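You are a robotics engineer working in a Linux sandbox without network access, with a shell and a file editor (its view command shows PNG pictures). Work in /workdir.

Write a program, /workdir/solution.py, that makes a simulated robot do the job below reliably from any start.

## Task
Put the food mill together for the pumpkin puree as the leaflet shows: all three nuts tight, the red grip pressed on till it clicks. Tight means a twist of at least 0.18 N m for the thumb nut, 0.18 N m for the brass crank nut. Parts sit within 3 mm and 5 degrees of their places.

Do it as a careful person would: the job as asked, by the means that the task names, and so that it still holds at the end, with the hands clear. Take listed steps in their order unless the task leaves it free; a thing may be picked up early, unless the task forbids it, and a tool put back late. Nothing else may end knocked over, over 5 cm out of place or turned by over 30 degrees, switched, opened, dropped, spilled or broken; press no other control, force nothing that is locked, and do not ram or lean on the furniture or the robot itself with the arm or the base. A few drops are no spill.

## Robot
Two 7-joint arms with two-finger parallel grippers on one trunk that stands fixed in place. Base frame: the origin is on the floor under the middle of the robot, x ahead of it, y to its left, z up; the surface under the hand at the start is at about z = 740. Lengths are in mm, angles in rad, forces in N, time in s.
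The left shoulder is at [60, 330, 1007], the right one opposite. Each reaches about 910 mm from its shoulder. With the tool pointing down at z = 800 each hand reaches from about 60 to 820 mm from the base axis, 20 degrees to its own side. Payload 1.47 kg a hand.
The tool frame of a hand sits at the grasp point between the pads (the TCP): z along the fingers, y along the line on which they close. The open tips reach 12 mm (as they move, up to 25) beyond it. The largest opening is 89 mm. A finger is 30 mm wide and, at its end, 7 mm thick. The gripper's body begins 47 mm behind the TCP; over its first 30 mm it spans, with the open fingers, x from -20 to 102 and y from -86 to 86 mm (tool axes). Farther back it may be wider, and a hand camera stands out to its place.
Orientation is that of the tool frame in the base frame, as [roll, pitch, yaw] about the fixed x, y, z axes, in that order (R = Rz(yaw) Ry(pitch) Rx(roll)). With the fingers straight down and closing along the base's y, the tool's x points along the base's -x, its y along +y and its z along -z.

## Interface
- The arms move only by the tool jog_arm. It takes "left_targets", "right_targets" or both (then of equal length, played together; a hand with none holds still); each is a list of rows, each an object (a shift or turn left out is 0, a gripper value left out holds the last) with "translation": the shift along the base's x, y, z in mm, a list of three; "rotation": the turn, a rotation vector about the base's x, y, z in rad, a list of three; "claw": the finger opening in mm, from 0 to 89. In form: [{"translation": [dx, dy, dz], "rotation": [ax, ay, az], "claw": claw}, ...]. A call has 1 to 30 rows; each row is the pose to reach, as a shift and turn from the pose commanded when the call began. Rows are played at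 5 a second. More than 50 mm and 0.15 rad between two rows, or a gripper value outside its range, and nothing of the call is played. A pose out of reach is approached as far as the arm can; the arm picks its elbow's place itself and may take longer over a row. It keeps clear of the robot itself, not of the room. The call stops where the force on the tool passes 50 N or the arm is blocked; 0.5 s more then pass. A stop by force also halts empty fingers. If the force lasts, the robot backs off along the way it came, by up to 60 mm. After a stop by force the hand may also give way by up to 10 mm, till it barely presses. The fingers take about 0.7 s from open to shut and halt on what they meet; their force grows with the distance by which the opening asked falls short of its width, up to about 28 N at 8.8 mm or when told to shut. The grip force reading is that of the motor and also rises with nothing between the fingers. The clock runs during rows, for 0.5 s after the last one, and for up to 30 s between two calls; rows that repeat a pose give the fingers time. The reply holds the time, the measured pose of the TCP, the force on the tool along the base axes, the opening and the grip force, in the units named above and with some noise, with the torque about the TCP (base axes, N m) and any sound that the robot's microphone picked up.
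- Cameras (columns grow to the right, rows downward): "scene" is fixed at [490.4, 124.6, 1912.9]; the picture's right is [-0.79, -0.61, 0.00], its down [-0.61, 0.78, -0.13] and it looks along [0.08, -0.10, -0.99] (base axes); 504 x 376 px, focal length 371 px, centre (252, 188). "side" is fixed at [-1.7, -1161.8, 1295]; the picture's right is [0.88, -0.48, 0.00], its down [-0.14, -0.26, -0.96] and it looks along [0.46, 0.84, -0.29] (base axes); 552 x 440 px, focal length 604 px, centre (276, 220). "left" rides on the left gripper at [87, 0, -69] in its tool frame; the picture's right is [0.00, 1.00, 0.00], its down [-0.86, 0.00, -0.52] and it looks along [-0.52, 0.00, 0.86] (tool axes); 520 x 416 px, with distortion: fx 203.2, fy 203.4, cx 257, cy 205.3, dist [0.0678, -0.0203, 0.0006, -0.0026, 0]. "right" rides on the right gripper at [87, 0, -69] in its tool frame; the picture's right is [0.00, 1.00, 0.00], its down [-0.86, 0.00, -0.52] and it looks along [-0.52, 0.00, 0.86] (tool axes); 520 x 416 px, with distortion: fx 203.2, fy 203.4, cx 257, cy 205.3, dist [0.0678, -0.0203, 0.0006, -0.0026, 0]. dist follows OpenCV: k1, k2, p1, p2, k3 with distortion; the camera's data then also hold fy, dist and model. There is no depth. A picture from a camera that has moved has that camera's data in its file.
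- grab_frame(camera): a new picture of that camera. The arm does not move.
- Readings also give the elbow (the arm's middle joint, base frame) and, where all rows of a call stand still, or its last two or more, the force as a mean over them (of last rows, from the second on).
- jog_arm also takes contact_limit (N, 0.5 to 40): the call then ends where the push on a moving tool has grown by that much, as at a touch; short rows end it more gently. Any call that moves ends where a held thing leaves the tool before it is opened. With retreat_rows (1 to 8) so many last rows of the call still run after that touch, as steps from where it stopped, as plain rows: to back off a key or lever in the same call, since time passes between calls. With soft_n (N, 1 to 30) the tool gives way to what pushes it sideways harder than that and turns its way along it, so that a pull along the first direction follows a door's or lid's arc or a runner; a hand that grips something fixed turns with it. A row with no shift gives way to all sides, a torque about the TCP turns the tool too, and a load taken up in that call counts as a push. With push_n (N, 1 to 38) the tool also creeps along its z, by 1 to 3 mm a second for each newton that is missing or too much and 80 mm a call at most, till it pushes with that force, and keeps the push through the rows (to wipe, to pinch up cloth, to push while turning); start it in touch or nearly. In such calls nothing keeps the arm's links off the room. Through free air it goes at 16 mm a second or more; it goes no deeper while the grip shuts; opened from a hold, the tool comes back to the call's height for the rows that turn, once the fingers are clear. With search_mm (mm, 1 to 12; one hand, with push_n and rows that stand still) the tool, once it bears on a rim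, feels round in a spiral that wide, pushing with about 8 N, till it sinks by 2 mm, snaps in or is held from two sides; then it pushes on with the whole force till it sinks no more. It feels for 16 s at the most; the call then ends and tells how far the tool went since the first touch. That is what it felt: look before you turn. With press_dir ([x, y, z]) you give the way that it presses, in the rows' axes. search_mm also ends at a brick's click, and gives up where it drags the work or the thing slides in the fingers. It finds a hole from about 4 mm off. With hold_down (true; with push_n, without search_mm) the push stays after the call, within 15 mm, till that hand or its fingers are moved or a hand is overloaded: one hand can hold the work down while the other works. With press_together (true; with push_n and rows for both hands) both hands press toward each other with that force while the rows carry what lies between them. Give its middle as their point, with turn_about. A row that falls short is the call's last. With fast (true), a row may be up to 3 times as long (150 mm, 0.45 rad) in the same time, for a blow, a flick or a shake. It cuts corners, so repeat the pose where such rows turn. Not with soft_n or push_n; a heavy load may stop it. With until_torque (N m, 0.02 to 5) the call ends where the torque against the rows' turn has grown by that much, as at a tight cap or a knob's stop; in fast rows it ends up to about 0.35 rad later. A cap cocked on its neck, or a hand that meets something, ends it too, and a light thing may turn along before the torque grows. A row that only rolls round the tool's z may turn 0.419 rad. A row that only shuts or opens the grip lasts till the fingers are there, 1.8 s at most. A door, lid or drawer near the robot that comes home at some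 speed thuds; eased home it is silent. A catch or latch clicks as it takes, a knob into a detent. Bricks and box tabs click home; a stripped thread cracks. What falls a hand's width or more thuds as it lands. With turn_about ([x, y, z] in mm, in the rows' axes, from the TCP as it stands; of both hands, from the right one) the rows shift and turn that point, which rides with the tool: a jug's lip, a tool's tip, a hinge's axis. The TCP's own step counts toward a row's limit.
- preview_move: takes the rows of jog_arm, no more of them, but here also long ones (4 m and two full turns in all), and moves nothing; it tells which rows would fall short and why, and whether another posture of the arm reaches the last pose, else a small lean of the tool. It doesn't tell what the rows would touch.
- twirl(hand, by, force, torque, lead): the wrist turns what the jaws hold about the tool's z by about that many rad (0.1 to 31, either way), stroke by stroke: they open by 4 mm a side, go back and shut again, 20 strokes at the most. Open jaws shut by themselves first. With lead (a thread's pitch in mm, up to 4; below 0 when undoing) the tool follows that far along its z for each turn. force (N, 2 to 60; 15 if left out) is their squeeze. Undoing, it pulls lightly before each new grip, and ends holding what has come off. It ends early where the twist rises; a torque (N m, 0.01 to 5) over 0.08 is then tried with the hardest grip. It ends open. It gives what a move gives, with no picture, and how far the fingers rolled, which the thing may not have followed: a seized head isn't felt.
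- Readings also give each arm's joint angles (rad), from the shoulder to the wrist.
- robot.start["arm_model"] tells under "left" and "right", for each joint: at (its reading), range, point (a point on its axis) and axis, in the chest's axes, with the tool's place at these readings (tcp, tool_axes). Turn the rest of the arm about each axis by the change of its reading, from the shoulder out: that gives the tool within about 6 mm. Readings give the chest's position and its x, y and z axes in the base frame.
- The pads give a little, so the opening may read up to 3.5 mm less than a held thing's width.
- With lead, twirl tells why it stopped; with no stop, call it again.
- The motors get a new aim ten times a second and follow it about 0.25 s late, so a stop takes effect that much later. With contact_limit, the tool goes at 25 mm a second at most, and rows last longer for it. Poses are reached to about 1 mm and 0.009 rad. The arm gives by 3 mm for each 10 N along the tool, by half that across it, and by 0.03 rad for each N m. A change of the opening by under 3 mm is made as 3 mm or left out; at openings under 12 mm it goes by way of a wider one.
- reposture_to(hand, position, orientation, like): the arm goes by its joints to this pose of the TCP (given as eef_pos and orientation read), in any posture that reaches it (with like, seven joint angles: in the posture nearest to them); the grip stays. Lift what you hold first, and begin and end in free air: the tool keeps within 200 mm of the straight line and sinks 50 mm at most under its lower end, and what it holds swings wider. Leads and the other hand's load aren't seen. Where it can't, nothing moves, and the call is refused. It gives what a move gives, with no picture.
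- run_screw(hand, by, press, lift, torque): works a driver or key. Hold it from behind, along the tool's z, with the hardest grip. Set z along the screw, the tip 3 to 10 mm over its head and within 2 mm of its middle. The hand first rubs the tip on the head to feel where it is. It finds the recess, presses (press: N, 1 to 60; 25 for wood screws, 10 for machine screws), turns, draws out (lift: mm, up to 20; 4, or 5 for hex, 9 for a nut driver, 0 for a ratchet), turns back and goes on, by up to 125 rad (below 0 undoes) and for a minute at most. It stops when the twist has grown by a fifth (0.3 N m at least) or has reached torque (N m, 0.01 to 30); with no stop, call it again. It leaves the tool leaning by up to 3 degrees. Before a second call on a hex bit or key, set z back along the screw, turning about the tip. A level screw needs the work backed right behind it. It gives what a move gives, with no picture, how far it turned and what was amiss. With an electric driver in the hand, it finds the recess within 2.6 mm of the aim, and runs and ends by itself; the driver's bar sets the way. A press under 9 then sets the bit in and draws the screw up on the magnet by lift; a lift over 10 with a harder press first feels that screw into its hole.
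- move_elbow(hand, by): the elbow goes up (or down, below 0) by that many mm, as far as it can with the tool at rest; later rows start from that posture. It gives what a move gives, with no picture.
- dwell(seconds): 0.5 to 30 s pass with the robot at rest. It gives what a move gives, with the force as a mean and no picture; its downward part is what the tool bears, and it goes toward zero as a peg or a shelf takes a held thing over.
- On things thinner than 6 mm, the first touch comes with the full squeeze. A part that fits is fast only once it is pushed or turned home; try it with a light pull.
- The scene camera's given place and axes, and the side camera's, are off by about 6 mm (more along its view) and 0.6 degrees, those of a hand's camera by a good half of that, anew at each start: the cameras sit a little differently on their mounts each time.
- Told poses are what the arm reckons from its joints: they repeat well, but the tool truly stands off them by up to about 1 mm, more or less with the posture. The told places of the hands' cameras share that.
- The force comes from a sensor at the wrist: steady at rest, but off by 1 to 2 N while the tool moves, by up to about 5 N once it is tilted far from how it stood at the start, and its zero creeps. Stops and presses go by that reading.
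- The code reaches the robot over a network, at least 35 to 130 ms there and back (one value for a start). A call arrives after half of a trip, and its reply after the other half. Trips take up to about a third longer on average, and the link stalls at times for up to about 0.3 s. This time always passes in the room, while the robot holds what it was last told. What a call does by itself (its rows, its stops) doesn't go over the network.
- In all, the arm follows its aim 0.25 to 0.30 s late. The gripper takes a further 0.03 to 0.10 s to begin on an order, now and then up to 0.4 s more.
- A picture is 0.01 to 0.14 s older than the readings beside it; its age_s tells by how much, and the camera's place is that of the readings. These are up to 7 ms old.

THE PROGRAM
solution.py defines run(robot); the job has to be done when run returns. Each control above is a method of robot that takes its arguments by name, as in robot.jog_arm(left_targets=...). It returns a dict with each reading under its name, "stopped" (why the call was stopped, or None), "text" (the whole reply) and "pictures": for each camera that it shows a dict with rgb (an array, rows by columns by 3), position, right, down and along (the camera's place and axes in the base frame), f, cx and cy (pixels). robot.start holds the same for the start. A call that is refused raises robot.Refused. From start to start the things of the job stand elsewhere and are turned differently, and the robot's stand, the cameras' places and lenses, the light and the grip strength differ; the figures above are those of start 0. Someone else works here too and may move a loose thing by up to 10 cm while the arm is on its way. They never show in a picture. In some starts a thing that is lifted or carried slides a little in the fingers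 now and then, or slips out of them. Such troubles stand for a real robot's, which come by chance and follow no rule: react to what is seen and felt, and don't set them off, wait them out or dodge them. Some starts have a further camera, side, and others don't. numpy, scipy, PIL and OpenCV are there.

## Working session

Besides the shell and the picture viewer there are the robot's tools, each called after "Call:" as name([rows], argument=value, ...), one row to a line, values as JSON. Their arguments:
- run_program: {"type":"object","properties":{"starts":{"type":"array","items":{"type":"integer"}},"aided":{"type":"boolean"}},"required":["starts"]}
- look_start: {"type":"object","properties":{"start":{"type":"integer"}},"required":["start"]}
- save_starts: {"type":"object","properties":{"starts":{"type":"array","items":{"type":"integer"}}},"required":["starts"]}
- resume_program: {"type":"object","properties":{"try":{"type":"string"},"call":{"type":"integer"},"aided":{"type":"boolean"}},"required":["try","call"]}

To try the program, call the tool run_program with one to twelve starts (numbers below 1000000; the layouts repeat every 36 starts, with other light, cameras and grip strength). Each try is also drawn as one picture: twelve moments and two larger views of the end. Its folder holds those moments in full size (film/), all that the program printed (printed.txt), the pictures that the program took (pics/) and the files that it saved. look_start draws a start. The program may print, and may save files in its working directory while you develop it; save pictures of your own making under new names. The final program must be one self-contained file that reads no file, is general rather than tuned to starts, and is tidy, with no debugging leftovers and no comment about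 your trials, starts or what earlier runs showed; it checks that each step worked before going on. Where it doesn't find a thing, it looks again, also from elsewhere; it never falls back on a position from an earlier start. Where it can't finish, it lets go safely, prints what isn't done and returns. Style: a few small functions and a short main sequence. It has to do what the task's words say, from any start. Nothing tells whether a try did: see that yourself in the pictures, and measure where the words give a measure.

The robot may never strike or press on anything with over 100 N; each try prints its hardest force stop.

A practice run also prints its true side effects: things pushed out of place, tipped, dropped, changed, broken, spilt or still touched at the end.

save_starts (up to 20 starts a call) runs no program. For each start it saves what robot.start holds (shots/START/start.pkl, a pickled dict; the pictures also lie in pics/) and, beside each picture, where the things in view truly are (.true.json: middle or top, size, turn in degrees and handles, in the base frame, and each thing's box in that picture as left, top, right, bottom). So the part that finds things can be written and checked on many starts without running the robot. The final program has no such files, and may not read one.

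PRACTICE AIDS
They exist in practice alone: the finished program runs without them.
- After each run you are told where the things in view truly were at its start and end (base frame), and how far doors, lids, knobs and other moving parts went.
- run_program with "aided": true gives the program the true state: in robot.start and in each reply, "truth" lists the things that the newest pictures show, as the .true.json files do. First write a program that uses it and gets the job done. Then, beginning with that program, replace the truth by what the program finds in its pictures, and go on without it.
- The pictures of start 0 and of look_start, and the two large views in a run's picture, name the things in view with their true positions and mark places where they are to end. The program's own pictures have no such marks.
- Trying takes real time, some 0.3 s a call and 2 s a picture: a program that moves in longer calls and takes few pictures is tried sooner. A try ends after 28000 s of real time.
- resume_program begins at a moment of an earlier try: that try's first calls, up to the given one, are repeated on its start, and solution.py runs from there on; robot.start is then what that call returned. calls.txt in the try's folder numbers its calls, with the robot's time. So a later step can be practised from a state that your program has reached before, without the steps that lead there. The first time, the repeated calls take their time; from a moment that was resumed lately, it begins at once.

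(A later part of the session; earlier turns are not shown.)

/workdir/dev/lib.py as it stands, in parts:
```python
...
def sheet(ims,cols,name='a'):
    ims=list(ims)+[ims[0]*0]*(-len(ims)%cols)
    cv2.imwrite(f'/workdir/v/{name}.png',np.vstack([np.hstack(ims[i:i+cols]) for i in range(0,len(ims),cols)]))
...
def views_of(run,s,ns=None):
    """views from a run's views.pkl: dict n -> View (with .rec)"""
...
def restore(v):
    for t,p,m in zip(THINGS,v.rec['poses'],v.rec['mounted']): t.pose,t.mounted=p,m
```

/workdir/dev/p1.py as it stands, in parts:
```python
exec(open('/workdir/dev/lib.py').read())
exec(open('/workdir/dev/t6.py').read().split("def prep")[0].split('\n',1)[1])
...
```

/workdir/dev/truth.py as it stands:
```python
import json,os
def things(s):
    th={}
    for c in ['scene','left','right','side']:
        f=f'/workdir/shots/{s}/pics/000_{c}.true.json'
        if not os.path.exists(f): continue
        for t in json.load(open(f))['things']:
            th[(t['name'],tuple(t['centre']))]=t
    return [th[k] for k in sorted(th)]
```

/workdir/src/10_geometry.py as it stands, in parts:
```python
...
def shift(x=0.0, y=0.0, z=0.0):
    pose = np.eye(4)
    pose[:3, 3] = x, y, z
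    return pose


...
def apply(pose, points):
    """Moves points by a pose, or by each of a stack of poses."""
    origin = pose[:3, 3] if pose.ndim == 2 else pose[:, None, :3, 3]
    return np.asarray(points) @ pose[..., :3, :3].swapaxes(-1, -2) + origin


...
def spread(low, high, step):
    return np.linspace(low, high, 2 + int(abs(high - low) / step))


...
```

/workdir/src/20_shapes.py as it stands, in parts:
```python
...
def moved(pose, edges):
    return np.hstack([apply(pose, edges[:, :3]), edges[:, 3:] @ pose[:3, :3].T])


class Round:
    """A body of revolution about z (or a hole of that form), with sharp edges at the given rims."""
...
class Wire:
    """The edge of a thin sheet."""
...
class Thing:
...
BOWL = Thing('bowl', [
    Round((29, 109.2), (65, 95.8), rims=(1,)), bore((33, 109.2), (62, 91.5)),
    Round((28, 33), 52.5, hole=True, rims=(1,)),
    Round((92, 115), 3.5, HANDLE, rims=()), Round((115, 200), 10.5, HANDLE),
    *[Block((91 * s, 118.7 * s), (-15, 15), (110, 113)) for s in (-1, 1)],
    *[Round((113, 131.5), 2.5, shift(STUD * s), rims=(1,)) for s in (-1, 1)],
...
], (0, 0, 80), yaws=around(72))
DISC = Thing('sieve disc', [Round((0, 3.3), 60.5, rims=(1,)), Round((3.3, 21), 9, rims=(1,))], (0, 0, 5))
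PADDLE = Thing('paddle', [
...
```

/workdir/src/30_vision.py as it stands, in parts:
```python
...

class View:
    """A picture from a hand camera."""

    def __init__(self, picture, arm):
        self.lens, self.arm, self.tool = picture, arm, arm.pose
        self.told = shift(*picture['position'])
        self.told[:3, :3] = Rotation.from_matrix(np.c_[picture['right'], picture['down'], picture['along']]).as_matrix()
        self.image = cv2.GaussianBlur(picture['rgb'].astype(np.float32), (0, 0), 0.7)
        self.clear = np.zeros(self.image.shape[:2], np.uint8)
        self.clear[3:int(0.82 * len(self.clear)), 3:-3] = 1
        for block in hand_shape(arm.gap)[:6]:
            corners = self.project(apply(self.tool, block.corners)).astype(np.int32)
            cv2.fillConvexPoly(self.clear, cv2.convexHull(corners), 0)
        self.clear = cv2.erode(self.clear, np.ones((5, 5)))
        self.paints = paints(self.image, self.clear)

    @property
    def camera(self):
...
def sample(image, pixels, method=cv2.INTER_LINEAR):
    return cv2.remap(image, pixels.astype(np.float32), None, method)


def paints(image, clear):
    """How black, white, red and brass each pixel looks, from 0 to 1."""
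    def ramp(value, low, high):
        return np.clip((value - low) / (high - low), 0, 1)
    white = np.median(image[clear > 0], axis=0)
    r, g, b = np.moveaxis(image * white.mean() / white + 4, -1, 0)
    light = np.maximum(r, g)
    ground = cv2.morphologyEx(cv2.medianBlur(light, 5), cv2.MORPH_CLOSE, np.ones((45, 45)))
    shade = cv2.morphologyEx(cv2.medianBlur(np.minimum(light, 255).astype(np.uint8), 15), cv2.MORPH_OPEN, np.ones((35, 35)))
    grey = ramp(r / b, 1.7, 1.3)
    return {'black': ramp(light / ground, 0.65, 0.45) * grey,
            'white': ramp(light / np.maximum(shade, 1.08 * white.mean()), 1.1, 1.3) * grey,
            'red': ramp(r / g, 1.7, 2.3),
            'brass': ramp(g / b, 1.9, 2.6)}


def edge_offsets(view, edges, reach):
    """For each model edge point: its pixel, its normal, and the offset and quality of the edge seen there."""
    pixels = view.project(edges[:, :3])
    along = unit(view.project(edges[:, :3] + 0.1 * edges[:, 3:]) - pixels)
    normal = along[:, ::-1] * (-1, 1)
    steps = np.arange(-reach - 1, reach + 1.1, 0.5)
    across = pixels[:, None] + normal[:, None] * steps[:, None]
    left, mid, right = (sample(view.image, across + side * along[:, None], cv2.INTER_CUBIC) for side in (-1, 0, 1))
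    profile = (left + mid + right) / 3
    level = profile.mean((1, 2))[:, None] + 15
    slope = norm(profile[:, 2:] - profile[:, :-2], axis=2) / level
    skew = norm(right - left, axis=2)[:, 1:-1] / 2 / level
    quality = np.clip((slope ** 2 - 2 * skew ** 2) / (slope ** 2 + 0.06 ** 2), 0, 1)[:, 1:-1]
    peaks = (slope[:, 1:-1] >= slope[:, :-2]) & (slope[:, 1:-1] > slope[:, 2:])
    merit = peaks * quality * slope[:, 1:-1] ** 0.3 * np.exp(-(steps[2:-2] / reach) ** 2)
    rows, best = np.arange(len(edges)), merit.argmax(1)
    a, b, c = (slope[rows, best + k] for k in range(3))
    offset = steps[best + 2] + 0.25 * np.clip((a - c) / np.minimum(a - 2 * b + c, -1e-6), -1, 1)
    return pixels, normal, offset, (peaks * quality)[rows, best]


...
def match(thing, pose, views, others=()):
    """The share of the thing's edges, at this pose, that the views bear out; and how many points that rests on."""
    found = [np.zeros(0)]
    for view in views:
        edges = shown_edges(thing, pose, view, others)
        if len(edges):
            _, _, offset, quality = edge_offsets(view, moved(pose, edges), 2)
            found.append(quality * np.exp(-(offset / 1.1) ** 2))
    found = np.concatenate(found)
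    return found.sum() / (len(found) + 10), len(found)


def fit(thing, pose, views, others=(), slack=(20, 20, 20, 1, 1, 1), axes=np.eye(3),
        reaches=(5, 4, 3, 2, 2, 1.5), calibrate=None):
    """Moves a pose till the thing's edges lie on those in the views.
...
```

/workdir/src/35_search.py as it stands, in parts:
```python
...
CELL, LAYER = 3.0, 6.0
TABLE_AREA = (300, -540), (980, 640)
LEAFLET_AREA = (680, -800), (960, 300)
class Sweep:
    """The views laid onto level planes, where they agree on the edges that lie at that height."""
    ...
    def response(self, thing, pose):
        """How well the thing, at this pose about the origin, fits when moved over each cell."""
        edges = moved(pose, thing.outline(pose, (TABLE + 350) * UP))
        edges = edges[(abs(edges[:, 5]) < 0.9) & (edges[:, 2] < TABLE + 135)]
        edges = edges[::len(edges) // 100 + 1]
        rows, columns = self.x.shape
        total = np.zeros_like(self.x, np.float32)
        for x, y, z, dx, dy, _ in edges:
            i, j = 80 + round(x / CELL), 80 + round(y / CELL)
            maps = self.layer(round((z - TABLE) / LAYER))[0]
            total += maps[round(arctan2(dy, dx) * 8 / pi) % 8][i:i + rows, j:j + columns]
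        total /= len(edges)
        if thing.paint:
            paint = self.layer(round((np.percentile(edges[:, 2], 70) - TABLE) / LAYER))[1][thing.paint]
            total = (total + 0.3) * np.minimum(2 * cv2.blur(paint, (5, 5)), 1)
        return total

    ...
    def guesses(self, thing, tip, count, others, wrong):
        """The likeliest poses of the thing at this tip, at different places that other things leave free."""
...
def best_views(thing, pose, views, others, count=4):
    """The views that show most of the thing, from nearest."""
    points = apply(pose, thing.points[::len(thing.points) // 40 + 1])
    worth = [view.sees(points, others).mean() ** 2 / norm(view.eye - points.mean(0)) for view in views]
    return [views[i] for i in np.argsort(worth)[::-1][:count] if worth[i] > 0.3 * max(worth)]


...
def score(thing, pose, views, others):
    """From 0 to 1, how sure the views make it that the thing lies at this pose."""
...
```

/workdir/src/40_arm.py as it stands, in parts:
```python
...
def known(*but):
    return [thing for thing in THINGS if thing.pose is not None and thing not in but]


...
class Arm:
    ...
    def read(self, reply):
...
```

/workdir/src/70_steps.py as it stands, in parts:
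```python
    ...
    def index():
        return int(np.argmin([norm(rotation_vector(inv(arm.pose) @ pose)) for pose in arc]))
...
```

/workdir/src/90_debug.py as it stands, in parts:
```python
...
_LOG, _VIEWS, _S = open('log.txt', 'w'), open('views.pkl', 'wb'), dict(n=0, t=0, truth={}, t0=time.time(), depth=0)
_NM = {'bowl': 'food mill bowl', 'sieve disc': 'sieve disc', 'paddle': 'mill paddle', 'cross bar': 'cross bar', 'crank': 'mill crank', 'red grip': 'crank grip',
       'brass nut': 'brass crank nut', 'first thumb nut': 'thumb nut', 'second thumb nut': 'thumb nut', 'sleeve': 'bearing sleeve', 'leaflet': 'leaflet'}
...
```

View /workdir/v/a.png

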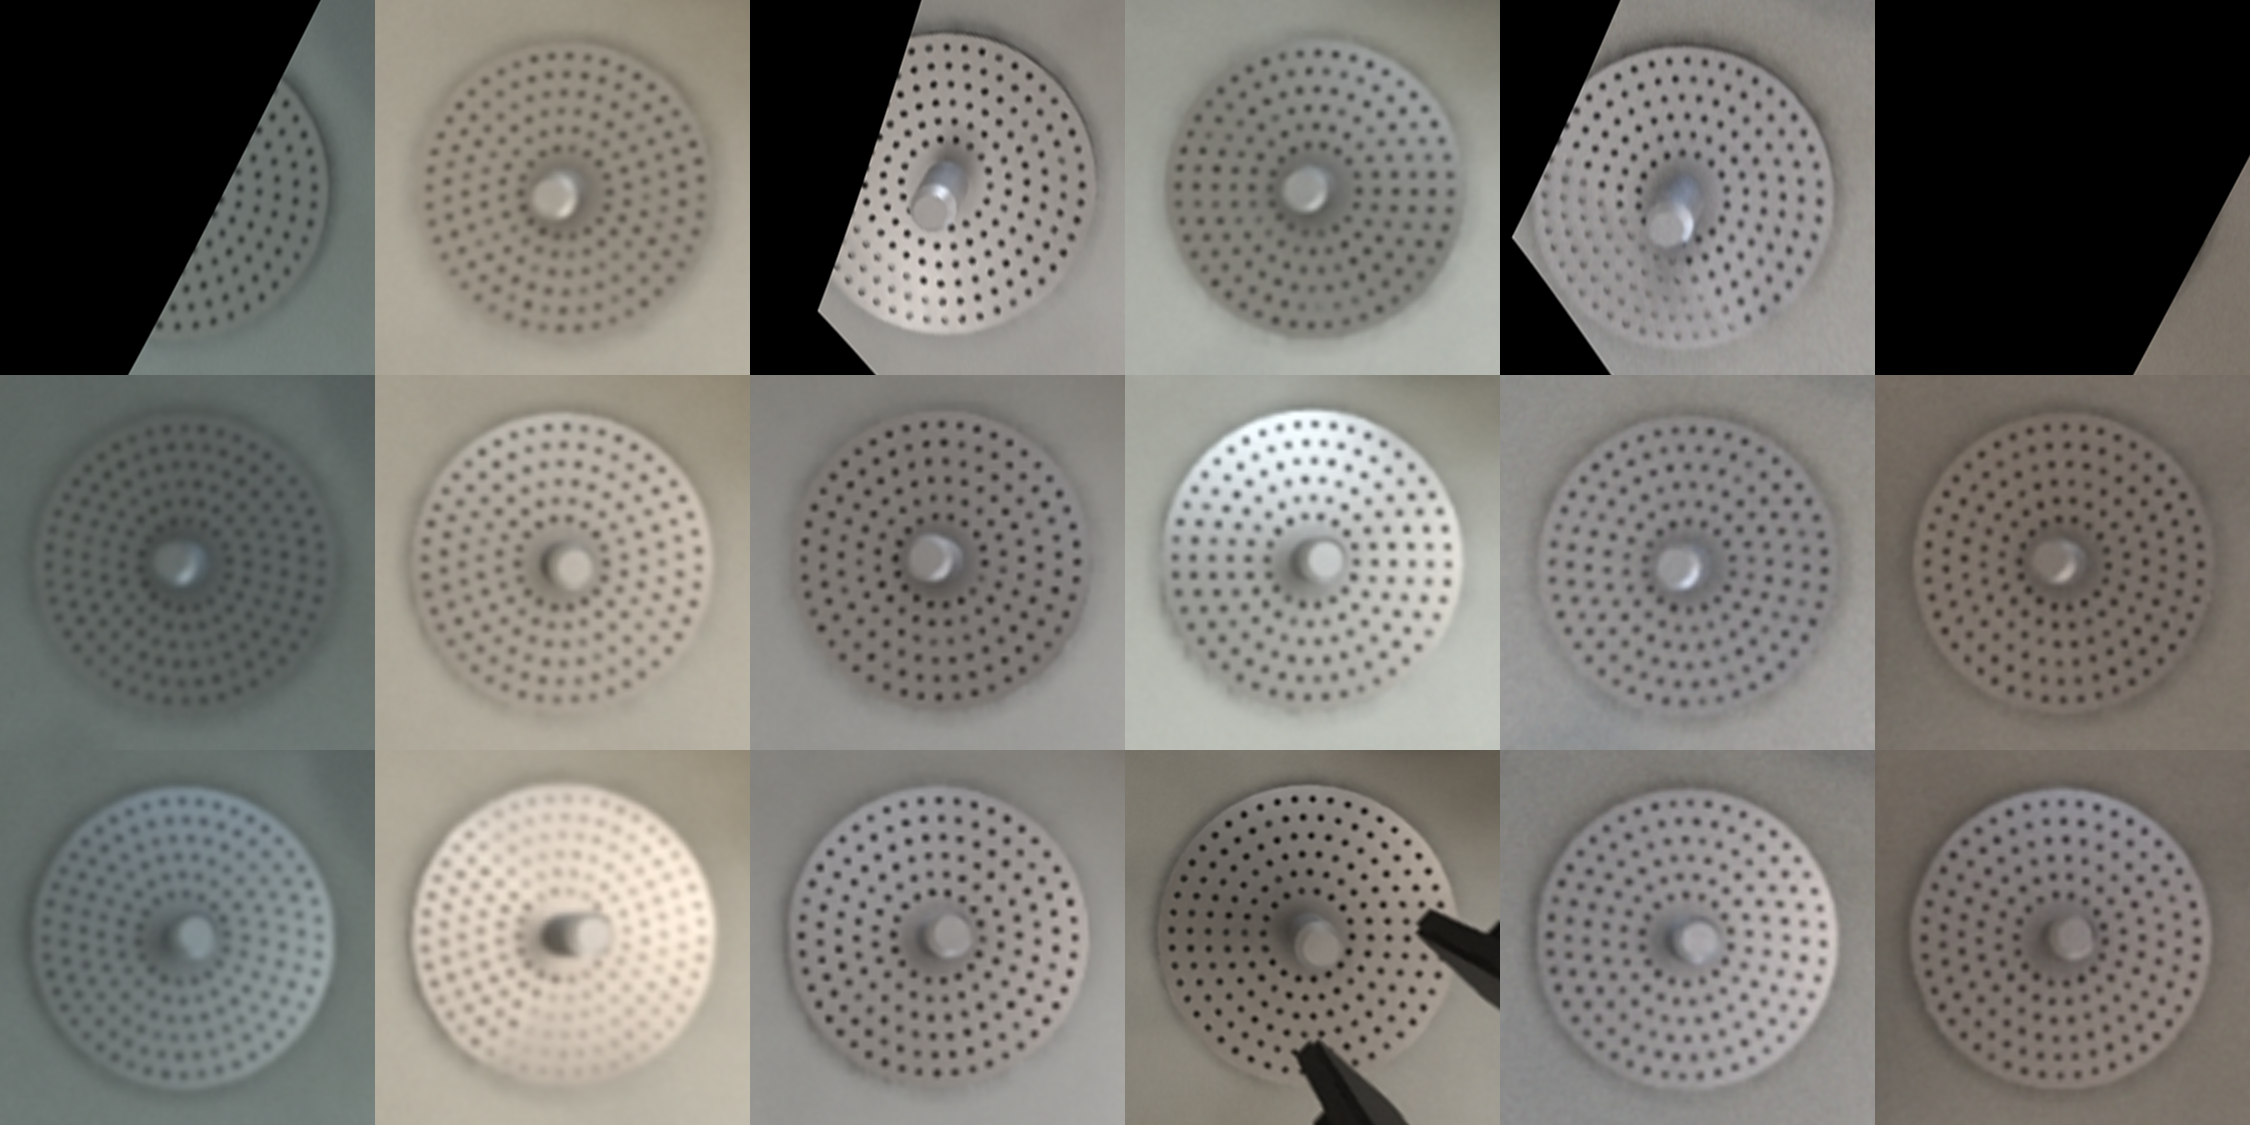

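```bash
cd /workdir && cat > dev/q1.py <<'EOF'
exec(open('/workdir/dev/lib.py').read())
def dotted(image):
    light = cv2.GaussianBlur(np.log(image.mean(2) + 15), (0, 0), 0.8)
    xx, xy, yy = (cv2.Sobel(light, -1, *order) for order in ((2, 0), (1, 1), (0, 2)))
    dots = (xx + yy) / 2 - hypot((xx - yy) / 2, xy)
    m=np.clip((dots-0.015)/0.02,0,1)
    k=cv2.getStructuringElement(cv2.MORPH_ELLIPSE,(19,19))
    c=cv2.morphologyEx(m,cv2.MORPH_CLOSE,k)
    return dots,c
ims=[]
for s,ns in ((7,(4,10,40,42)),(0,None),(16,None),(28,None)):
    V=views_of('017',s)
    if ns is None:
        L=[n for n,v in V.items() if v.rec['load']==3]; allv=list(V); i=allv.index(L[0]); ns=(allv[7] if s!=0 else allv[0],allv[i-1],L[0],allv[allv.index(L[-1])+1])
    for n in ns:
        v=V[n]; d,c=dotted(v.image)
        ims.append(np.hstack([v.lens['rgb'][...,::-1],np.dstack([np.clip(d*3000,0,255)]*2+[c*255]).astype(np.uint8)])[:340])
sheet(ims,2)
EOF
python3 dev/q1.py
```

```text
(no output)
```

View /workdir/v/a.png

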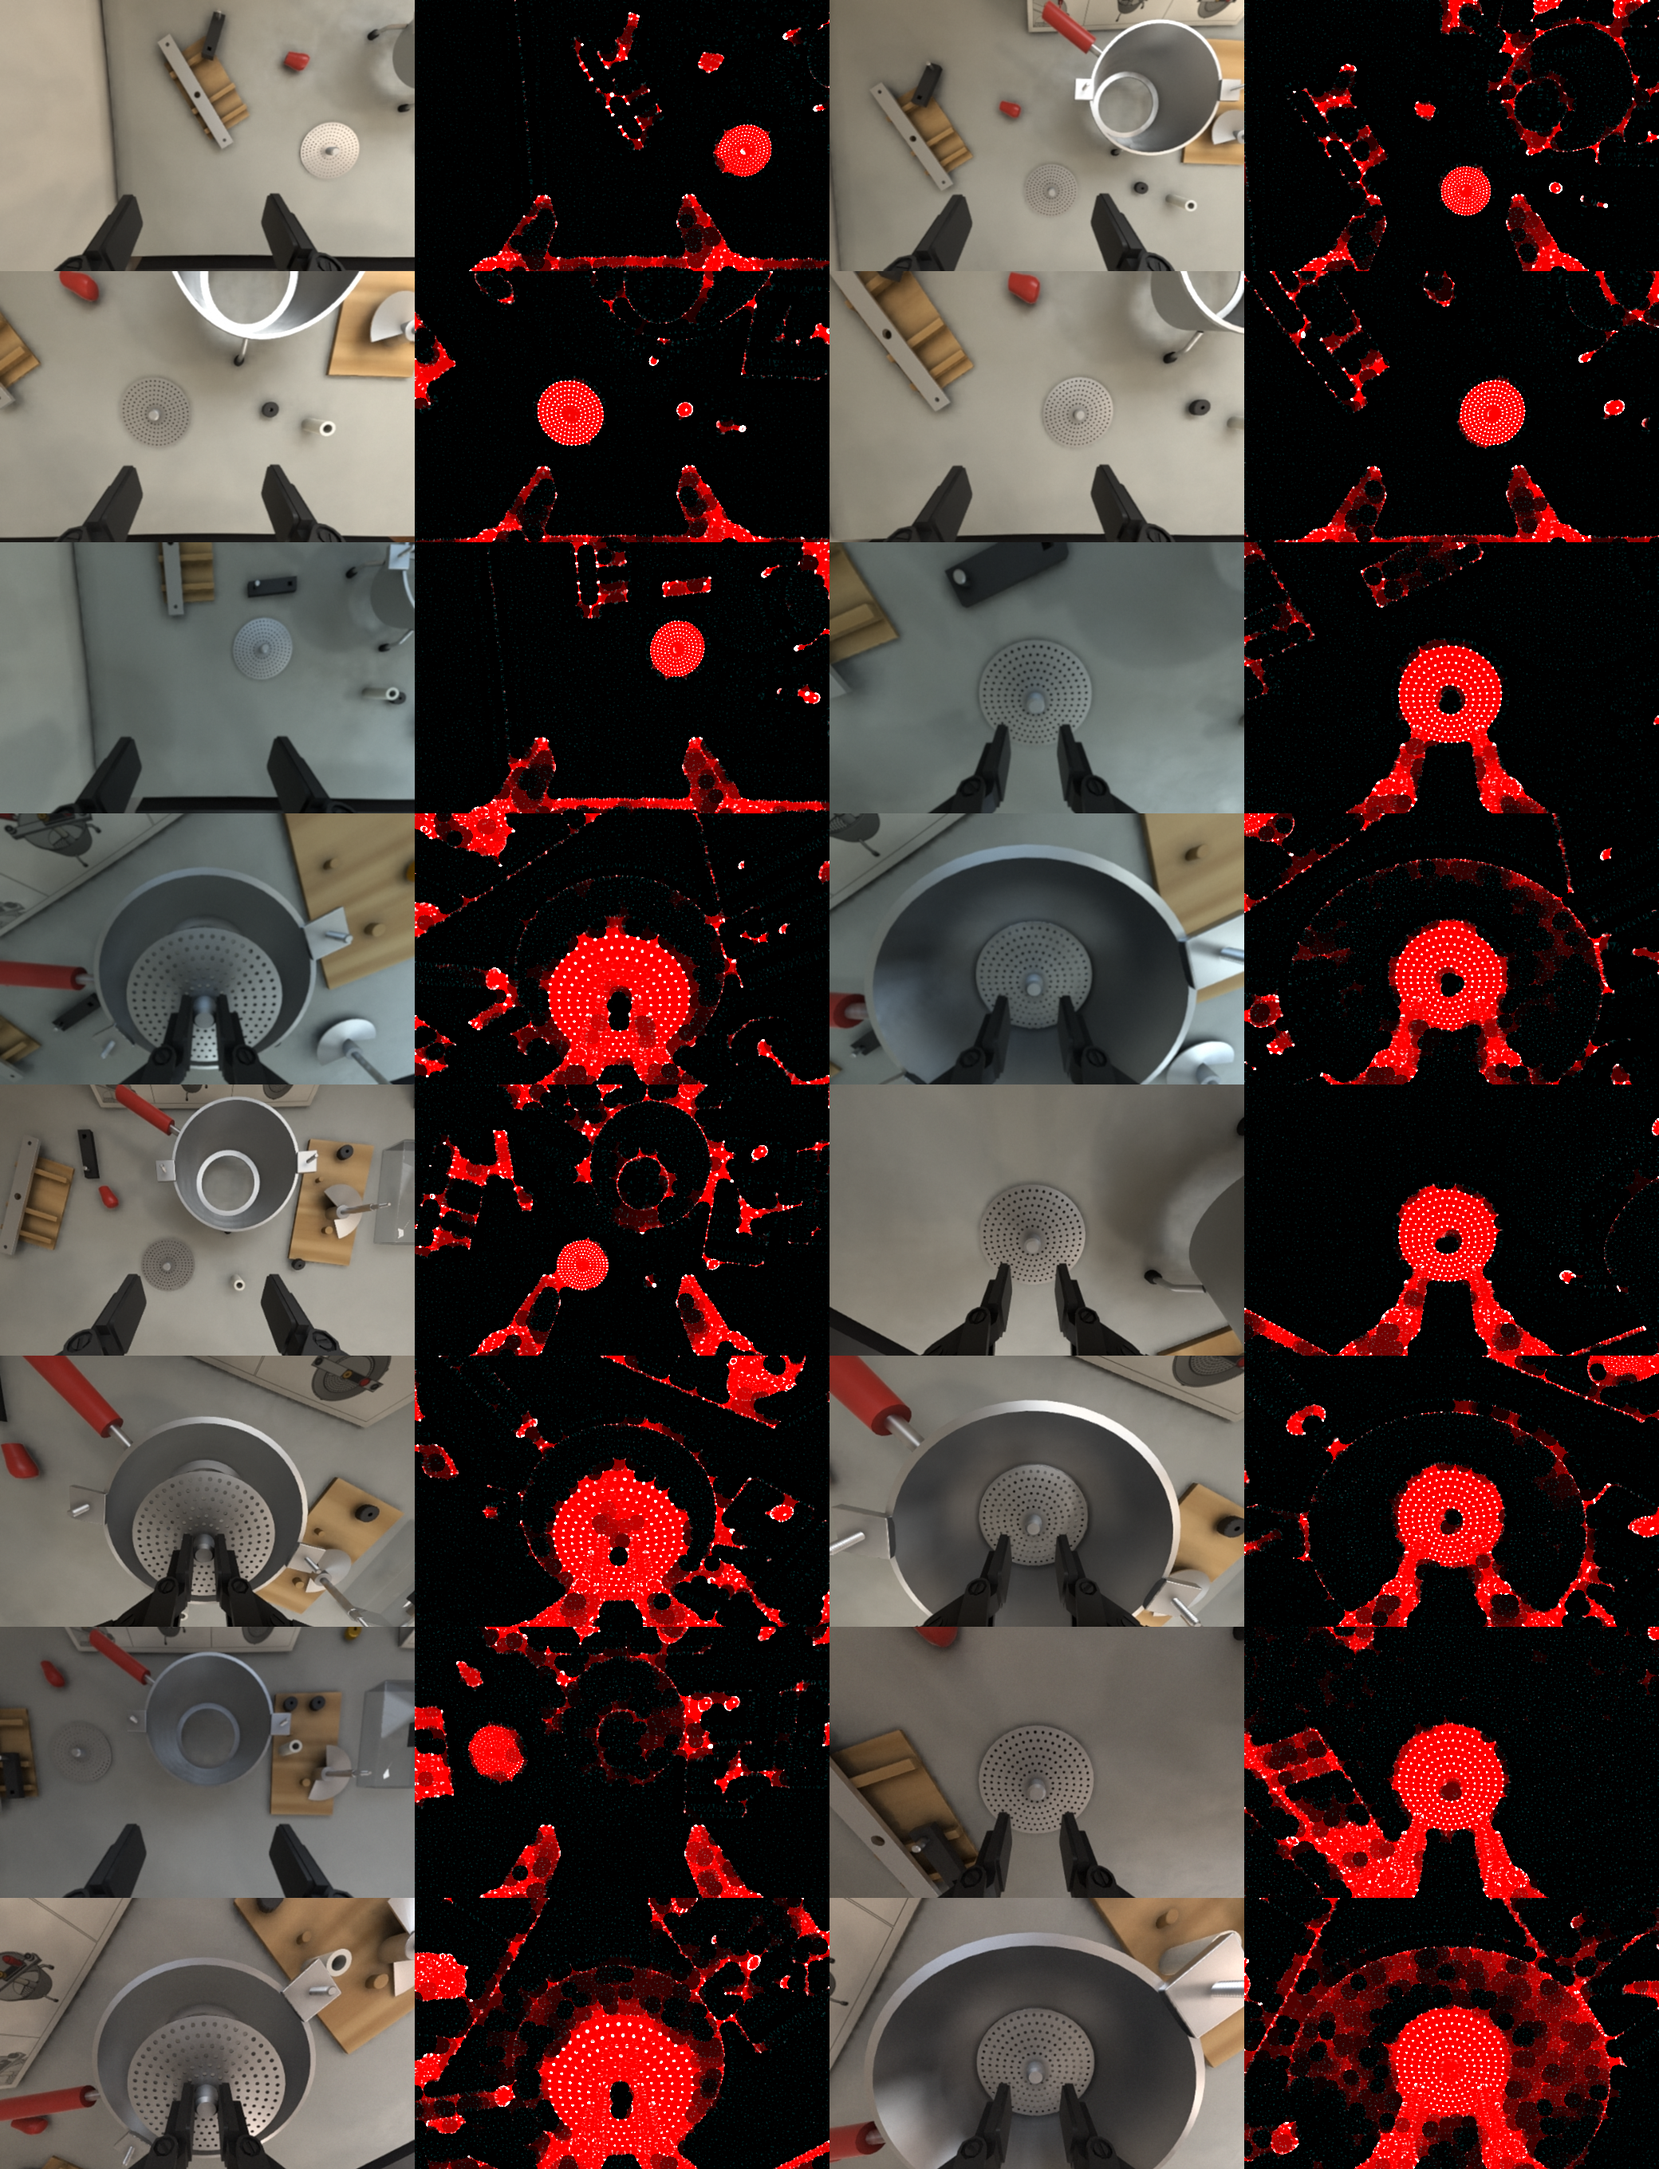

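```bash
cd /workdir && python3 - <<'EOF'
import re
p='src/30_vision.py'; s=open(p).read()
s=s.replace('''def paints(image, clear):
    """How black, white, red and brass each pixel looks, from 0 to 1."""
    def ramp(value, low, high):
        return np.clip((value - low) / (high - low), 0, 1)
''','''def ramp(value, low, high):
    return np.clip((value - low) / (high - low), 0, 1)


def dotted(image, clear):
    """Where small dark spots lie close together."""
    light = cv2.GaussianBlur(np.log(image.mean(2) + 15), (0, 0), 0.8)
    xx, xy, yy = (cv2.Sobel(light, -1, *order) for order in ((2, 0), (1, 1), (0, 2)))
    spots = ramp((xx + yy) / 2 - hypot((xx - yy) / 2, xy), LO, HI) * clear
    return cv2.morphologyEx(spots, cv2.MORPH_CLOSE, cv2.getStructuringElement(cv2.MORPH_ELLIPSE, (19, 19)))


def paints(image, clear):
    """How black, white, red, brass and dotted each pixel looks, from 0 to 1."""
''')
s=s.replace("""'brass': ramp(g / b, 1.9, 2.6)}""","""'brass': ramp(g / b, 1.9, 2.6),
            'dotted': dotted(image, clear)}""")
s=s.replace('''        self.paints = paints(self.image, self.clear)
''','''        self.paints = paints(self.image, self.clear)
        self.dots = cv2.GaussianBlur(np.dstack([20 * self.paints['dotted']] * 3), (0, 0), 1)
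''')
s=s.replace("def edge_offsets(view, edges, reach):","def edge_offsets(view, thing, edges, reach):")
s=s.replace("    left, mid, right = (sample(view.image, across","    image = view.dots if thing.paint == 'dotted' else view.image\n    left, mid, right = (sample(image, across")
s=s.replace("edge_offsets(view, moved(pose, edges), 2)","edge_offsets(view, thing, moved(pose, edges), 2)").replace("edge_offsets(view, edges, reach)\n","edge_offsets(view, thing, edges, reach)\n")
s=s.replace("class View:","LO, HI = 0.05, 0.09\n\n\nclass View:")
open(p,'w').write(s)
EOF
cat > dev/q1.py <<'EOF'
exec(open('/workdir/dev/lib.py').read())
for LO,HI,R in ((.03,.06,55.5),(.04,.08,55.5),(.06,.10,55.3),(.09,.14,55)):
  D=Thing('d',[Round((0,3.3),R,rims=(1,))],(0,0,5),'dotted'); print(LO,HI)
  ims=[]
  for s in (0,7,12,16,23,28):
    V=views_of('017',s); o=[]
    L=[n for n,v in V.items() if v.rec['load']==3] or [70]; allv=list(V); i=allv.index(L[0])
    for n in allv[i-4:i+5]:
        v=V[n]; T=v.rec['truth'].get('sieve disc'); restore(v)
        M=shift(*T[0]['centre'])@shift(z=-10.5)
        oth=[t for t in known() if t is not DISC]
        M2=fit(D,shift(2,2)@M,[v],oth,(5,5,2,.01,.01,.01))
        m=match(D,M2,[v],oth)
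        if m[1]>20: o.append('%.2f %s'%(m[0],np.round((M2-M)[:3,3],1)))
    print(s,' '.join(o))
EOF
python3 dev/q1.py
```

```text
0.03 0.06
0 0.57 [-0.1  4.   0.5] 0.78 [-0.7  0.9  0.9] 0.79 [-0.2  2.4  1.4] 0.71 [0.1 1.5 0.1] 0.49 [ 0.5  0.8 -0.7] 0.40 [ 0.7  1.5 -0.6] 0.54 [ 0.9  0.8 -1. ]
7 0.78 [ 0.2 -0.4  2. ] 0.53 [ 0.  -0.6 -0.2] 0.58 [ 0.5 -0.5  0.6] 0.65 [ 0.9 -0.   1.9] 0.58 [-0.2 -1.5  0.8]
12 0.62 [ 1.8 -2.8  0.5] 0.79 [ 0.7 -1.1  1. ] 0.76 [0.3 0.1 1.2] 0.72 [ 1.2 -0.9  0. ] 0.54 [ 1.  -1.  -1.1] 0.30 [ 2.  -1.2 -1. ] 0.55 [ 1.5 -0.9 -0.8] 0.26 [-1.5  0.8  1.2]
16 0.76 [ 5.6  1.1 -0.1] 0.78 [-0.7 -0.8  1.3] 0.73 [0.7 0.9 2.1] 0.68 [1.  1.8 0.1] 0.49 [ 1.1  1.5 -1.6] 0.42 [ 1.   1.2 -1.3] 0.48 [ 0.6  1.9 -0.7] 0.68 [0.1 0.3 0.2]
23 0.60 [-2.7  1.6  2.3] 0.77 [-1.4 -0.3  0.8] 0.77 [-0.7  0.7  1.2] 0.66 [-0.7  0.2  0. ] 0.40 [-0.5  0.3 -0.8] 0.17 [-0.1  0.1 -1.1] 0.42 [-0.3  0.  -0.8] 0.69 [ 0.7 -1.6 -0. ]
28 0.78 [-0.2 -0.9  1.4] 0.77 [-0.6  1.   1. ] 0.67 [-0.1  0.1 -0.6] 0.46 [-0.4  0.2 -1. ] 0.22 [2.8 0.4 3.6] 0.46 [-0.4  0.8 -0.9] 0.55 [-1.8  0.4 -0.6]
0.04 0.08
0 0.56 [-0.1  4.1  0.5] 0.79 [-0.7  1.1  0.5] 0.79 [-0.2  2.3  1.1] 0.70 [ 0.   1.5 -0. ] 0.50 [ 0.5  0.8 -0.8] 0.47 [ 0.6  1.6 -0.8] 0.57 [ 0.9  0.8 -1.1]
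7 0.79 [ 0.2 -0.4  1.4] 0.56 [-0.  -0.5 -0.2] 0.60 [ 0.3 -0.5  0.4] 0.73 [0.8 0.1 1.8] 0.64 [-0.3 -1.   0.3]
12 0.68 [ 1.6 -2.7  0.3] 0.78 [ 0.7 -1.1  0.8] 0.78 [ 0.4 -0.   1. ] 0.72 [ 1.1 -0.9 -0. ] 0.53 [ 0.9 -0.9 -1.2] 0.42 [ 1.2 -0.8 -1.2] 0.61 [ 1.5 -0.9 -1.1] 0.43 [-1.3  1.2  0.4]
16 0.77 [ 5.3  1.1 -0.6] 0.78 [-0.6 -0.7  0.9] 0.77 [0.7 0.7 1.6] 0.71 [ 0.9  1.7 -0.1] 0.52 [ 1.1  1.5 -1.7] 0.54 [ 0.8  1.2 -1.5] 0.58 [ 0.6  1.8 -0.5] 0.73 [ 0.3  0.5 -0. ]
23 0.63 [-3.   1.7  2.1] 0.78 [-1.4 -0.2  0.2] 0.77 [-0.7  0.6  0.7] 0.69 [-0.7  0.2 -0.1] 0.49 [-0.5  0.3 -0.8] 0.17 [1.1 0.6 0.3] 0.58 [-0.6  0.  -1. ] 0.70 [ 0.9 -1.4 -0.4]
28 0.79 [-0.3 -0.8  1.2] 0.77 [-0.6  0.9  0.8] 0.68 [-0.1  0.1 -0.7] 0.50 [-0.4  0.3 -1.1] 0.28 [ 0.7 -0.2  0.1] 0.59 [-0.5  0.9 -1.1] 0.71 [-1.6  0.7 -1.1]
0.06 0.1
0 0.57 [-0.2  3.9  0.6] 0.79 [-0.8  1.1  0.5] 0.79 [-0.3  2.3  1.2] 0.69 [0.2 1.4 0.4] 0.49 [ 0.6  0.7 -0.5] 0.49 [ 0.8  1.6 -0.5] 0.60 [ 1.   0.8 -0.7]
7 0.78 [ 0.3 -0.5  1.6] 0.57 [-0.1 -0.6 -0.2] 0.60 [ 0.4 -0.7  0.4] 0.75 [ 0.9 -0.   2.2] 0.69 [-0.2 -0.5 -0.1]
12 0.68 [ 1.6 -3.   0.4] 0.77 [ 0.8 -1.2  1.3] 0.77 [0.4 0.2 1.6] 0.72 [ 1.3 -0.9  0.5] 0.52 [ 1.  -1.  -0.8] 0.49 [ 1.5 -1.  -0.9] 0.61 [ 1.7 -1.  -0.7] 0.54 [-1.3  1.1  0.4]
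16 0.76 [ 5.5  1.1 -0.3] 0.77 [-0.6 -0.8  1.2] 0.77 [0.7 0.8 2.1] 0.69 [1.  1.8 0.3] 0.54 [ 1.2  1.5 -1.4] 0.55 [ 1.   1.3 -1.3] 0.66 [ 0.7  1.9 -0.4] 0.74 [0.2 0.3 0.3]
23 0.67 [-3.   1.4  2.2] 0.77 [-1.4 -0.3  0.6] 0.77 [-0.6  0.7  1.2] 0.69 [-0.5  0.2  0.3] 0.53 [-0.3  0.2 -0.4] 0.19 [1.9 0.8 1.3] 0.67 [-0.4 -0.1 -0.6] 0.69 [ 0.8 -1.5 -0. ]
28 0.79 [-0.3 -0.9  1.6] 0.77 [-0.6  1.1  1.4] 0.69 [ 0.1  0.  -0.2] 0.50 [-0.2  0.  -0.9] 0.51 [-0.2 -0.3 -0.8] 0.64 [-0.4  0.7 -0.8] 0.73 [-1.7  0.5 -0.7]
0.09 0.14
0 0.56 [-0.3  3.7  0.7] 0.72 [-0.8  1.3  0.2] 0.79 [-0.1  1.9  0.6] 0.69 [0.3 1.3 0.8] 0.46 [ 0.9  0.6 -0.1] 0.51 [ 1.   1.4 -0.1] 0.63 [ 1.1  0.6 -0.3]
7 0.78 [ 0.3 -0.5  1.9] 0.59 [-0.2 -0.8 -0.2] 0.62 [ 0.4 -0.9  0.5] 0.74 [ 1.2 -0.2  2.7] 0.64 [-0.  -0.2 -0.6]
12 0.67 [ 1.8 -3.3  0.8] 0.77 [ 0.7 -1.5  2.1] 0.78 [0.3 0.3 2.3] 0.69 [ 1.6 -1.   1.1] 0.48 [ 1.4 -1.2 -0.4] 0.57 [ 1.8 -1.2 -0.4] 0.60 [ 1.9 -1.2 -0.1] 0.73 [-1.4  1.   0.7]
16 0.78 [5.8 1.2 0.3] 0.78 [-0.7 -0.9  1.5] 0.77 [0.8 1.1 2.7] 0.69 [1.2 2.  1. ] 0.53 [ 1.5  1.7 -0.8] 0.58 [ 1.3  1.4 -0.7] 0.65 [ 0.9  2.1 -0.1] 0.74 [-0.   0.1  0.9]
23 0.68 [-2.8  1.2  2.5] 0.77 [-1.4 -0.5  1.4] 0.77 [-0.6  0.9  1.9] 0.68 [-0.2  0.1  0.9] 0.52 [-0.2 -0.   0. ] 0.51 [-0.2  0.  -0.9] 0.70 [-0.2 -0.2  0. ] 0.68 [ 0.5 -1.8  0.6]
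28 0.78 [-0.3 -1.   2.1] 0.77 [-0.6  1.3  2.2] 0.69 [ 0.4 -0.   0.5] 0.50 [-0.1 -0.2 -0.4] 0.52 [-0.  -0.6 -0.3] 0.65 [-0.2  0.5 -0.1] 0.75 [-1.9  0.1 -0.1]
```

```bash
cd /workdir && python3 - <<'EOF'
p='src/30_vision.py'; s=open(p).read()
s=s.replace("LO, HI = 0.05, 0.09\n\n\n","").replace("LO, HI)","0.07, 0.12)")
open(p,'w').write(s)
p='src/20_shapes.py'; s=open(p).read()
s=s.replace("""DISC = Thing('sieve disc', [Round((0, 3.3), 60.5, rims=(1,)), Round((3.3, 21), 9, rims=(1,))], (0, 0, 5))""",
"""DISC = Thing('sieve disc', [Round((0, 3.3), 60.5, rims=()), Round((3.3, 21), 9, rims=()),
                            Wire(*[(55.2 * cos(a), 55.2 * sin(a), 3.4) for a in spread(0, 2 * pi, 0.08)])], (0, 0, 5), 'dotted')""")
open(p,'w').write(s)
p='src/35_search.py'; s=open(p).read()
s=s.replace("TABLE_AREA = (300, -540)","TABLE_AREA = (230, -540)")
s=s.replace("""            total = (total + 0.3) * np.minimum(2 * cv2.blur(paint, (5, 5)), 1)
""","""            if thing.paint == 'dotted':
                return cv2.blur(paint, (33, 33))
            total = (total + 0.3) * np.minimum(2 * cv2.blur(paint, (5, 5)), 1)
""")
open(p,'w').write(s)
EOF
cat > dev/q1.py <<'EOF'
exec(open('/workdir/dev/lib.py').read())
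for s in (0,7,12,16,23,28):
    V=views_of('017',s); allv=list(V); v=V[allv[14]]; restore(v); c=v.rec['truth']['sieve disc'][0]['centre']
    vs=[V[n] for n in allv[:8]]
    for w in vs: w.arm.camera_error=V[allv[13] if w.tool[1,3]>0 else allv[11]].arm.camera_error
    for vs,area in ((vs,TABLE_AREA),([V[n] for n in allv[14:16]],(np.array(c[:2])-125,np.array(c[:2])+125))):
        sw=Sweep(vs,area,[BOWL]); r=[]
        for M in sw.guesses(DISC,0,4,[BOWL],[]):
            bv=best_views(DISC,M,vs,[BOWL]); M2=fit(DISC,M,bv,[BOWL],(20,20,6,.4,.4,.4)); r.append('%.2f %s>%s'%(score(DISC,M2,bv,[BOWL]),np.round(apply(M,(0,0,10.5))-c),np.round(apply(M2,(0,0,10.5))-c,1)))
        print(s,*r)
EOF
python3 dev/q1.py; grep -v '^ *[0-9]* t[0-9]* w[0-9]* *\. ' runs/017_start23/log.txt | cut -c1-150 | grep -E 'bowl|FAIL|MOUNT' | tail -40
```

```text
0 0.02 [ 311. -345.   14.]>[ 315.5 -342.2   10.8] 0.01 [ 311. -330.   14.]>[ 313.9 -330.7   21.8] 0.00 [ 314. -315.   14.]>[ 316.3 -317.4   17.3] 0.02 [ 311. -360.   14.]>[ 312.7 -365.2   10.2]
0 0.69 [-2.  1.  0.]>[-0.6  1.7 -0.2] 0.69 [13.  1.  0.]>[-0.6  1.7 -0.2] 0.69 [-2. 16.  0.]>[-0.6  1.7 -0.2] 0.69 [ -2. -14.   0.]>[-0.6  1.7 -0.2]
7 0.00 [0. 4. 0.]>[-1.5  1.9 -1.2] 0.00 [15.  4.  0.]>[13.6  3.6 -2.6] 0.12 [  3. -11.  14.]>[-1.  -6.   2.6] 0.14 [ 0. 19.  0.]>[-2.7 10.8 -1.7]
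7 0.60 [-2.  1.  0.]>[-0.9 -0.2 -0.2] 0.59 [ -2. -14.   0.]>[-2.1 -1.2  0.1] 0.60 [13.  1.  0.]>[-0.5  0.1 -0.2] 0.60 [-2. 16.  0.]>[-0.8 -0.2 -0.2]
12 0.24 [ 0. -2.  0.]>[-0.3 -0.5 -1.7] 0.36 [-15.  -2.   0.]>[-0.5 -0.6 -1.5] 0.23 [ 0. 13.  8.]>[-0.5  0.1 -1. ] 0.35 [  0. -17.  14.]>[-0.4 -0.9 -1.1]
12 0.66 [1. 1. 0.]>[ 0.4 -0.6  0.5] 0.66 [  1. -14.   0.]>[ 0.4 -0.6  0.5] 0.66 [-14.   1.   0.]>[ 0.3 -0.5  0.5] 0.66 [16.  1.  0.]>[ 0.4 -0.6  0.5]
16 0.31 [ 5. -3.  0.]>[ 5.4 -2.9  2.9] 0.22 [ 8. 12. 14.]>[4.7 2.1 8.6] 0.18 [20.  0. 14.]>[12.  -1.8  8.8] 0.00 [-7.  6.  0.]>[-1.7  1.5  2.3]
16 0.59 [1. 1. 0.]>[-0.2 -0.   0.4] 0.59 [  1. -14.   0.]>[-0.4 -0.2  0.3] 0.59 [-14.   1.   0.]>[-0.5 -0.3  0.3] 0.59 [ 1. 16.  0.]>[0.1 0.2 0.4]
23 0.44 [2. 4. 8.]>[0.4 2.9 0.2] 0.44 [-13.   4.   0.]>[0.4 2.9 0.1] 0.00 [ -1. -11.   0.]>[-0.1  2.8 -5.1] 0.37 [ 2. 19. 14.]>[0.5 4.8 0.2]
23 0.68 [-2.  1.  0.]>[-0.9  0.2  0.4] 0.00 [ -2. -14.   0.]>[-1.  -9.1 -1.5] 0.68 [13.  1.  0.]>[-0.9  0.2  0.4] 0.66 [-2. 16.  0.]>[-0.9  0.7 -0.2]
28 0.48 [-1.  1.  0.]>[-2.9 -0.3  4. ] 0.48 [-16.   1.   0.]>[-2.9 -0.4  3.9] 0.48 [ -1. -14.   0.]>[-2.9 -0.5  3.6] 0.39 [-1. 16.  0.]>[-1.9  1.6  4.3]
28 0.63 [-2.  1.  0.]>[-0.7  0.1 -0. ] 0.63 [13.  1.  0.]>[-0.7  0.1  0. ] 0.62 [ -2. -14.   0.]>[-0.3 -0.7  0.2] 0.63 [-2. 16.  0.]>[-0.7  0.5  0. ]
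  96 t176 w348    FAILED in insert the sleeve slipped out of the fingers
 102 t181 w358   = refit_mill True m0.56/901 bowl [627.2  15.6 806. ] y-90.1 t0.0 ERR [ 0.2  0.6 -0. ] (y-90 t0)
 102 t181 w359   = refit_mill True m0.56/901 bowl [627.2  15.6 806. ] y-90.1 t0.0 ERR [ 0.2  0.6 -0. ] (y-90 t0)
 138 t245 w458    = refit_mill True m0.53/416 bowl [626.8  15.5 806. ] y-90.1 t0.0 ERR [-0.2  0.5 -0. ] (y-90 t0)
 140 t247 w464    = refit_mill True m0.51/407 bowl [627.1  15.5 806. ] y-90.1 t0.0 ERR [ 0.1  0.5 -0. ] (y-90 t0)
 146 t265 w506    = refit_mill True m0.43/386 bowl [627.1  15.6 806. ] y-90.1 t0.0 ERR [ 0.1  0.6 -0. ] (y-90 t0)
 146 t265 w506  = mount MOUNTED sleeve
 162 t288 w538    = refit_mill True m0.72/187 bowl [625.5  16.1 806. ] y-89.7 t0.0 ERR [-1.5  1.1 -0. ] (y-90 t0)
 164 t290 w543    = refit_mill True m0.67/186 bowl [625.2  16.1 806. ] y-89.7 t0.0 ERR [-1.8  1.1 -0. ] (y-90 t0)
 172 t324 w600    = refit_mill False m0.12/235 bowl [625.2  16.1 806. ] y-89.7 t0.0 ERR [ 8.2  6.1 -0. ] (y-88 t0)
 179 t333 w611   = refit_mill False m0.11/661 bowl [625.2  16.1 806. ] y-89.7 t0.0 ERR [ 8.2  6.1 -0. ] (y-88 t0)
 179 t333 w613   = find 0.30 bowl [605.7 -43.7 806. ] y110.1 t0.0 ERR [-11.3 -53.7  -0. ] (y-88 t0)
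 179 t333 w613   = refit_mill False m0.11/661 bowl [625.2  16.1 806. ] y-89.7 t0.0 ERR [ 8.2  6.1 -0. ] (y-88 t0)
 184 t340 w621   = refit_mill False m0.14/559 bowl [625.2  16.1 806. ] y-89.7 t0.0 ERR [ 8.2  6.1 -0. ] (y-88 t0)
 184 t340 w623   = find 0.32 bowl [583.6 -30.7 806. ] y55.5 t0.0 ERR [-33.4 -40.7   0. ] (y-88 t0)
 184 t340 w623   = refit_mill True m0.36/614 bowl [583.6 -30.7 806. ] y55.5 t0.0 ERR [-33.4 -40.7   0. ] (y-88 t0)
 184 t340 w623    = refit_mill True m0.38/612 bowl [583.6 -30.7 806. ] y55.5 t0.0 ERR [-33.4 -40.7   0. ] (y-88 t0)
 184 t340 w623  = mount MOUNTED cross bar
 197 t364 w649    = refit_mill False m0.26/242 bowl [583.6 -30.7 806. ] y55.5 t0.0 ERR [-33.4 -40.7   0. ] (y-88 t0)
 197 t364 w649    FAILED in insert the bowl is not where it was
 209 t381 w669   = refit_mill False m0.36/797 bowl [583.6 -30.7 806. ] y55.5 t0.0 ERR [-33.4 -40.7   0. ] (y-88 t0)
 209 t381 w670   = find 0.30 bowl [609.   11.6 806. ] y-70.2 t0.0 ERR [-8.   1.6  0. ] (y-88 t0)
 209 t381 w671   = refit_mill True m0.31/839 bowl [609.   11.6 806. ] y-70.3 t0.0 ERR [-8.   1.6  0. ] (y-88 t0)
 222 t402 w695    = refit_mill True m0.39/241 bowl [609.7  11.3 806. ] y-71.1 t0.0 ERR [-7.3  1.3  0. ] (y-88 t0)
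 224 t404 w699    = refit_mill True m0.43/166 bowl [609.9  11.2 806. ] y-71.2 t0.0 ERR [-7.1  1.2  0. ] (y-88 t0)
 228 t408 w706    = refit_mill True m0.39/237 bowl [609.3  11.2 806. ] y-70.3 t0.0 ERR [-7.7  1.2  0. ] (y-88 t0)
 230 t410 w709    = refit_mill True m0.43/168 bowl [609.2  11.2 806. ] y-70.4 t0.0 ERR [-7.8  1.2  0. ] (y-88 t0)
 234 t415 w716    = refit_mill True m0.39/232 bowl [609.2  11.3 806. ] y-70.1 t0.0 ERR [-7.8  1.3  0. ] (y-88 t0)
 236 t417 w719    = refit_mill True m0.43/169 bowl [609.3  11.1 806. ] y-70.4 t0.0 ERR [-7.7  1.1  0. ] (y-88 t0)
 239 t421 w725    FAILED in insert the first thumb nut does not go onto its seat
 251 t436 w746   = refit_mill False m0.30/832 bowl [609.3  11.1 806. ] y-70.4 t0.0 ERR [-7.7  1.1  0. ] (y-88 t0)
 251 t436 w747   = find 0.30 bowl [608.8  11.7 806. ] y-70.3 t0.0 ERR [-8.2  1.7 -0. ] (y-88 t0)
 251 t436 w748   = refit_mill True m0.30/832 bowl [608.9  11.7 806. ] y-70.5 t0.0 ERR [-8.1  1.7 -0. ] (y-88 t0)
 264 t459 w781    = refit_mill True m0.38/258 bowl [608.8  11.3 806. ] y-70.2 t0.0 ERR [-8.2  1.3 -0. ] (y-88 t0)
 266 t462 w786    = refit_mill True m0.44/164 bowl [609.5  11.  806. ] y-70.6 t0.0 ERR [-7.5  1.  -0. ] (y-88 t0)
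 270 t466 w795    = refit_mill True m0.39/235 bowl [609.1  11.3 806. ] y-70.1 t0.0 ERR [-7.9  1.3 -0. ] (y-88 t0)
 272 t468 w799    = refit_mill True m0.42/167 bowl [609.3  11.  806. ] y-70.3 t0.0 ERR [-7.7  1.  -0. ] (y-88 t0)
 276 t472 w807    = refit_mill True m0.38/233 bowl [609.4  11.5 806. ] y-70.2 t0.0 ERR [-7.6  1.5 -0. ] (y-88 t0)
 278 t474 w811    = refit_mill True m0.44/162 bowl [609.1  10.9 806. ] y-70.0 t0.0 ERR [-7.9  0.9 -0. ] (y-88 t0)
 281 t479 w818    FAILED in insert the first thumb nut does not go onto its seat
```

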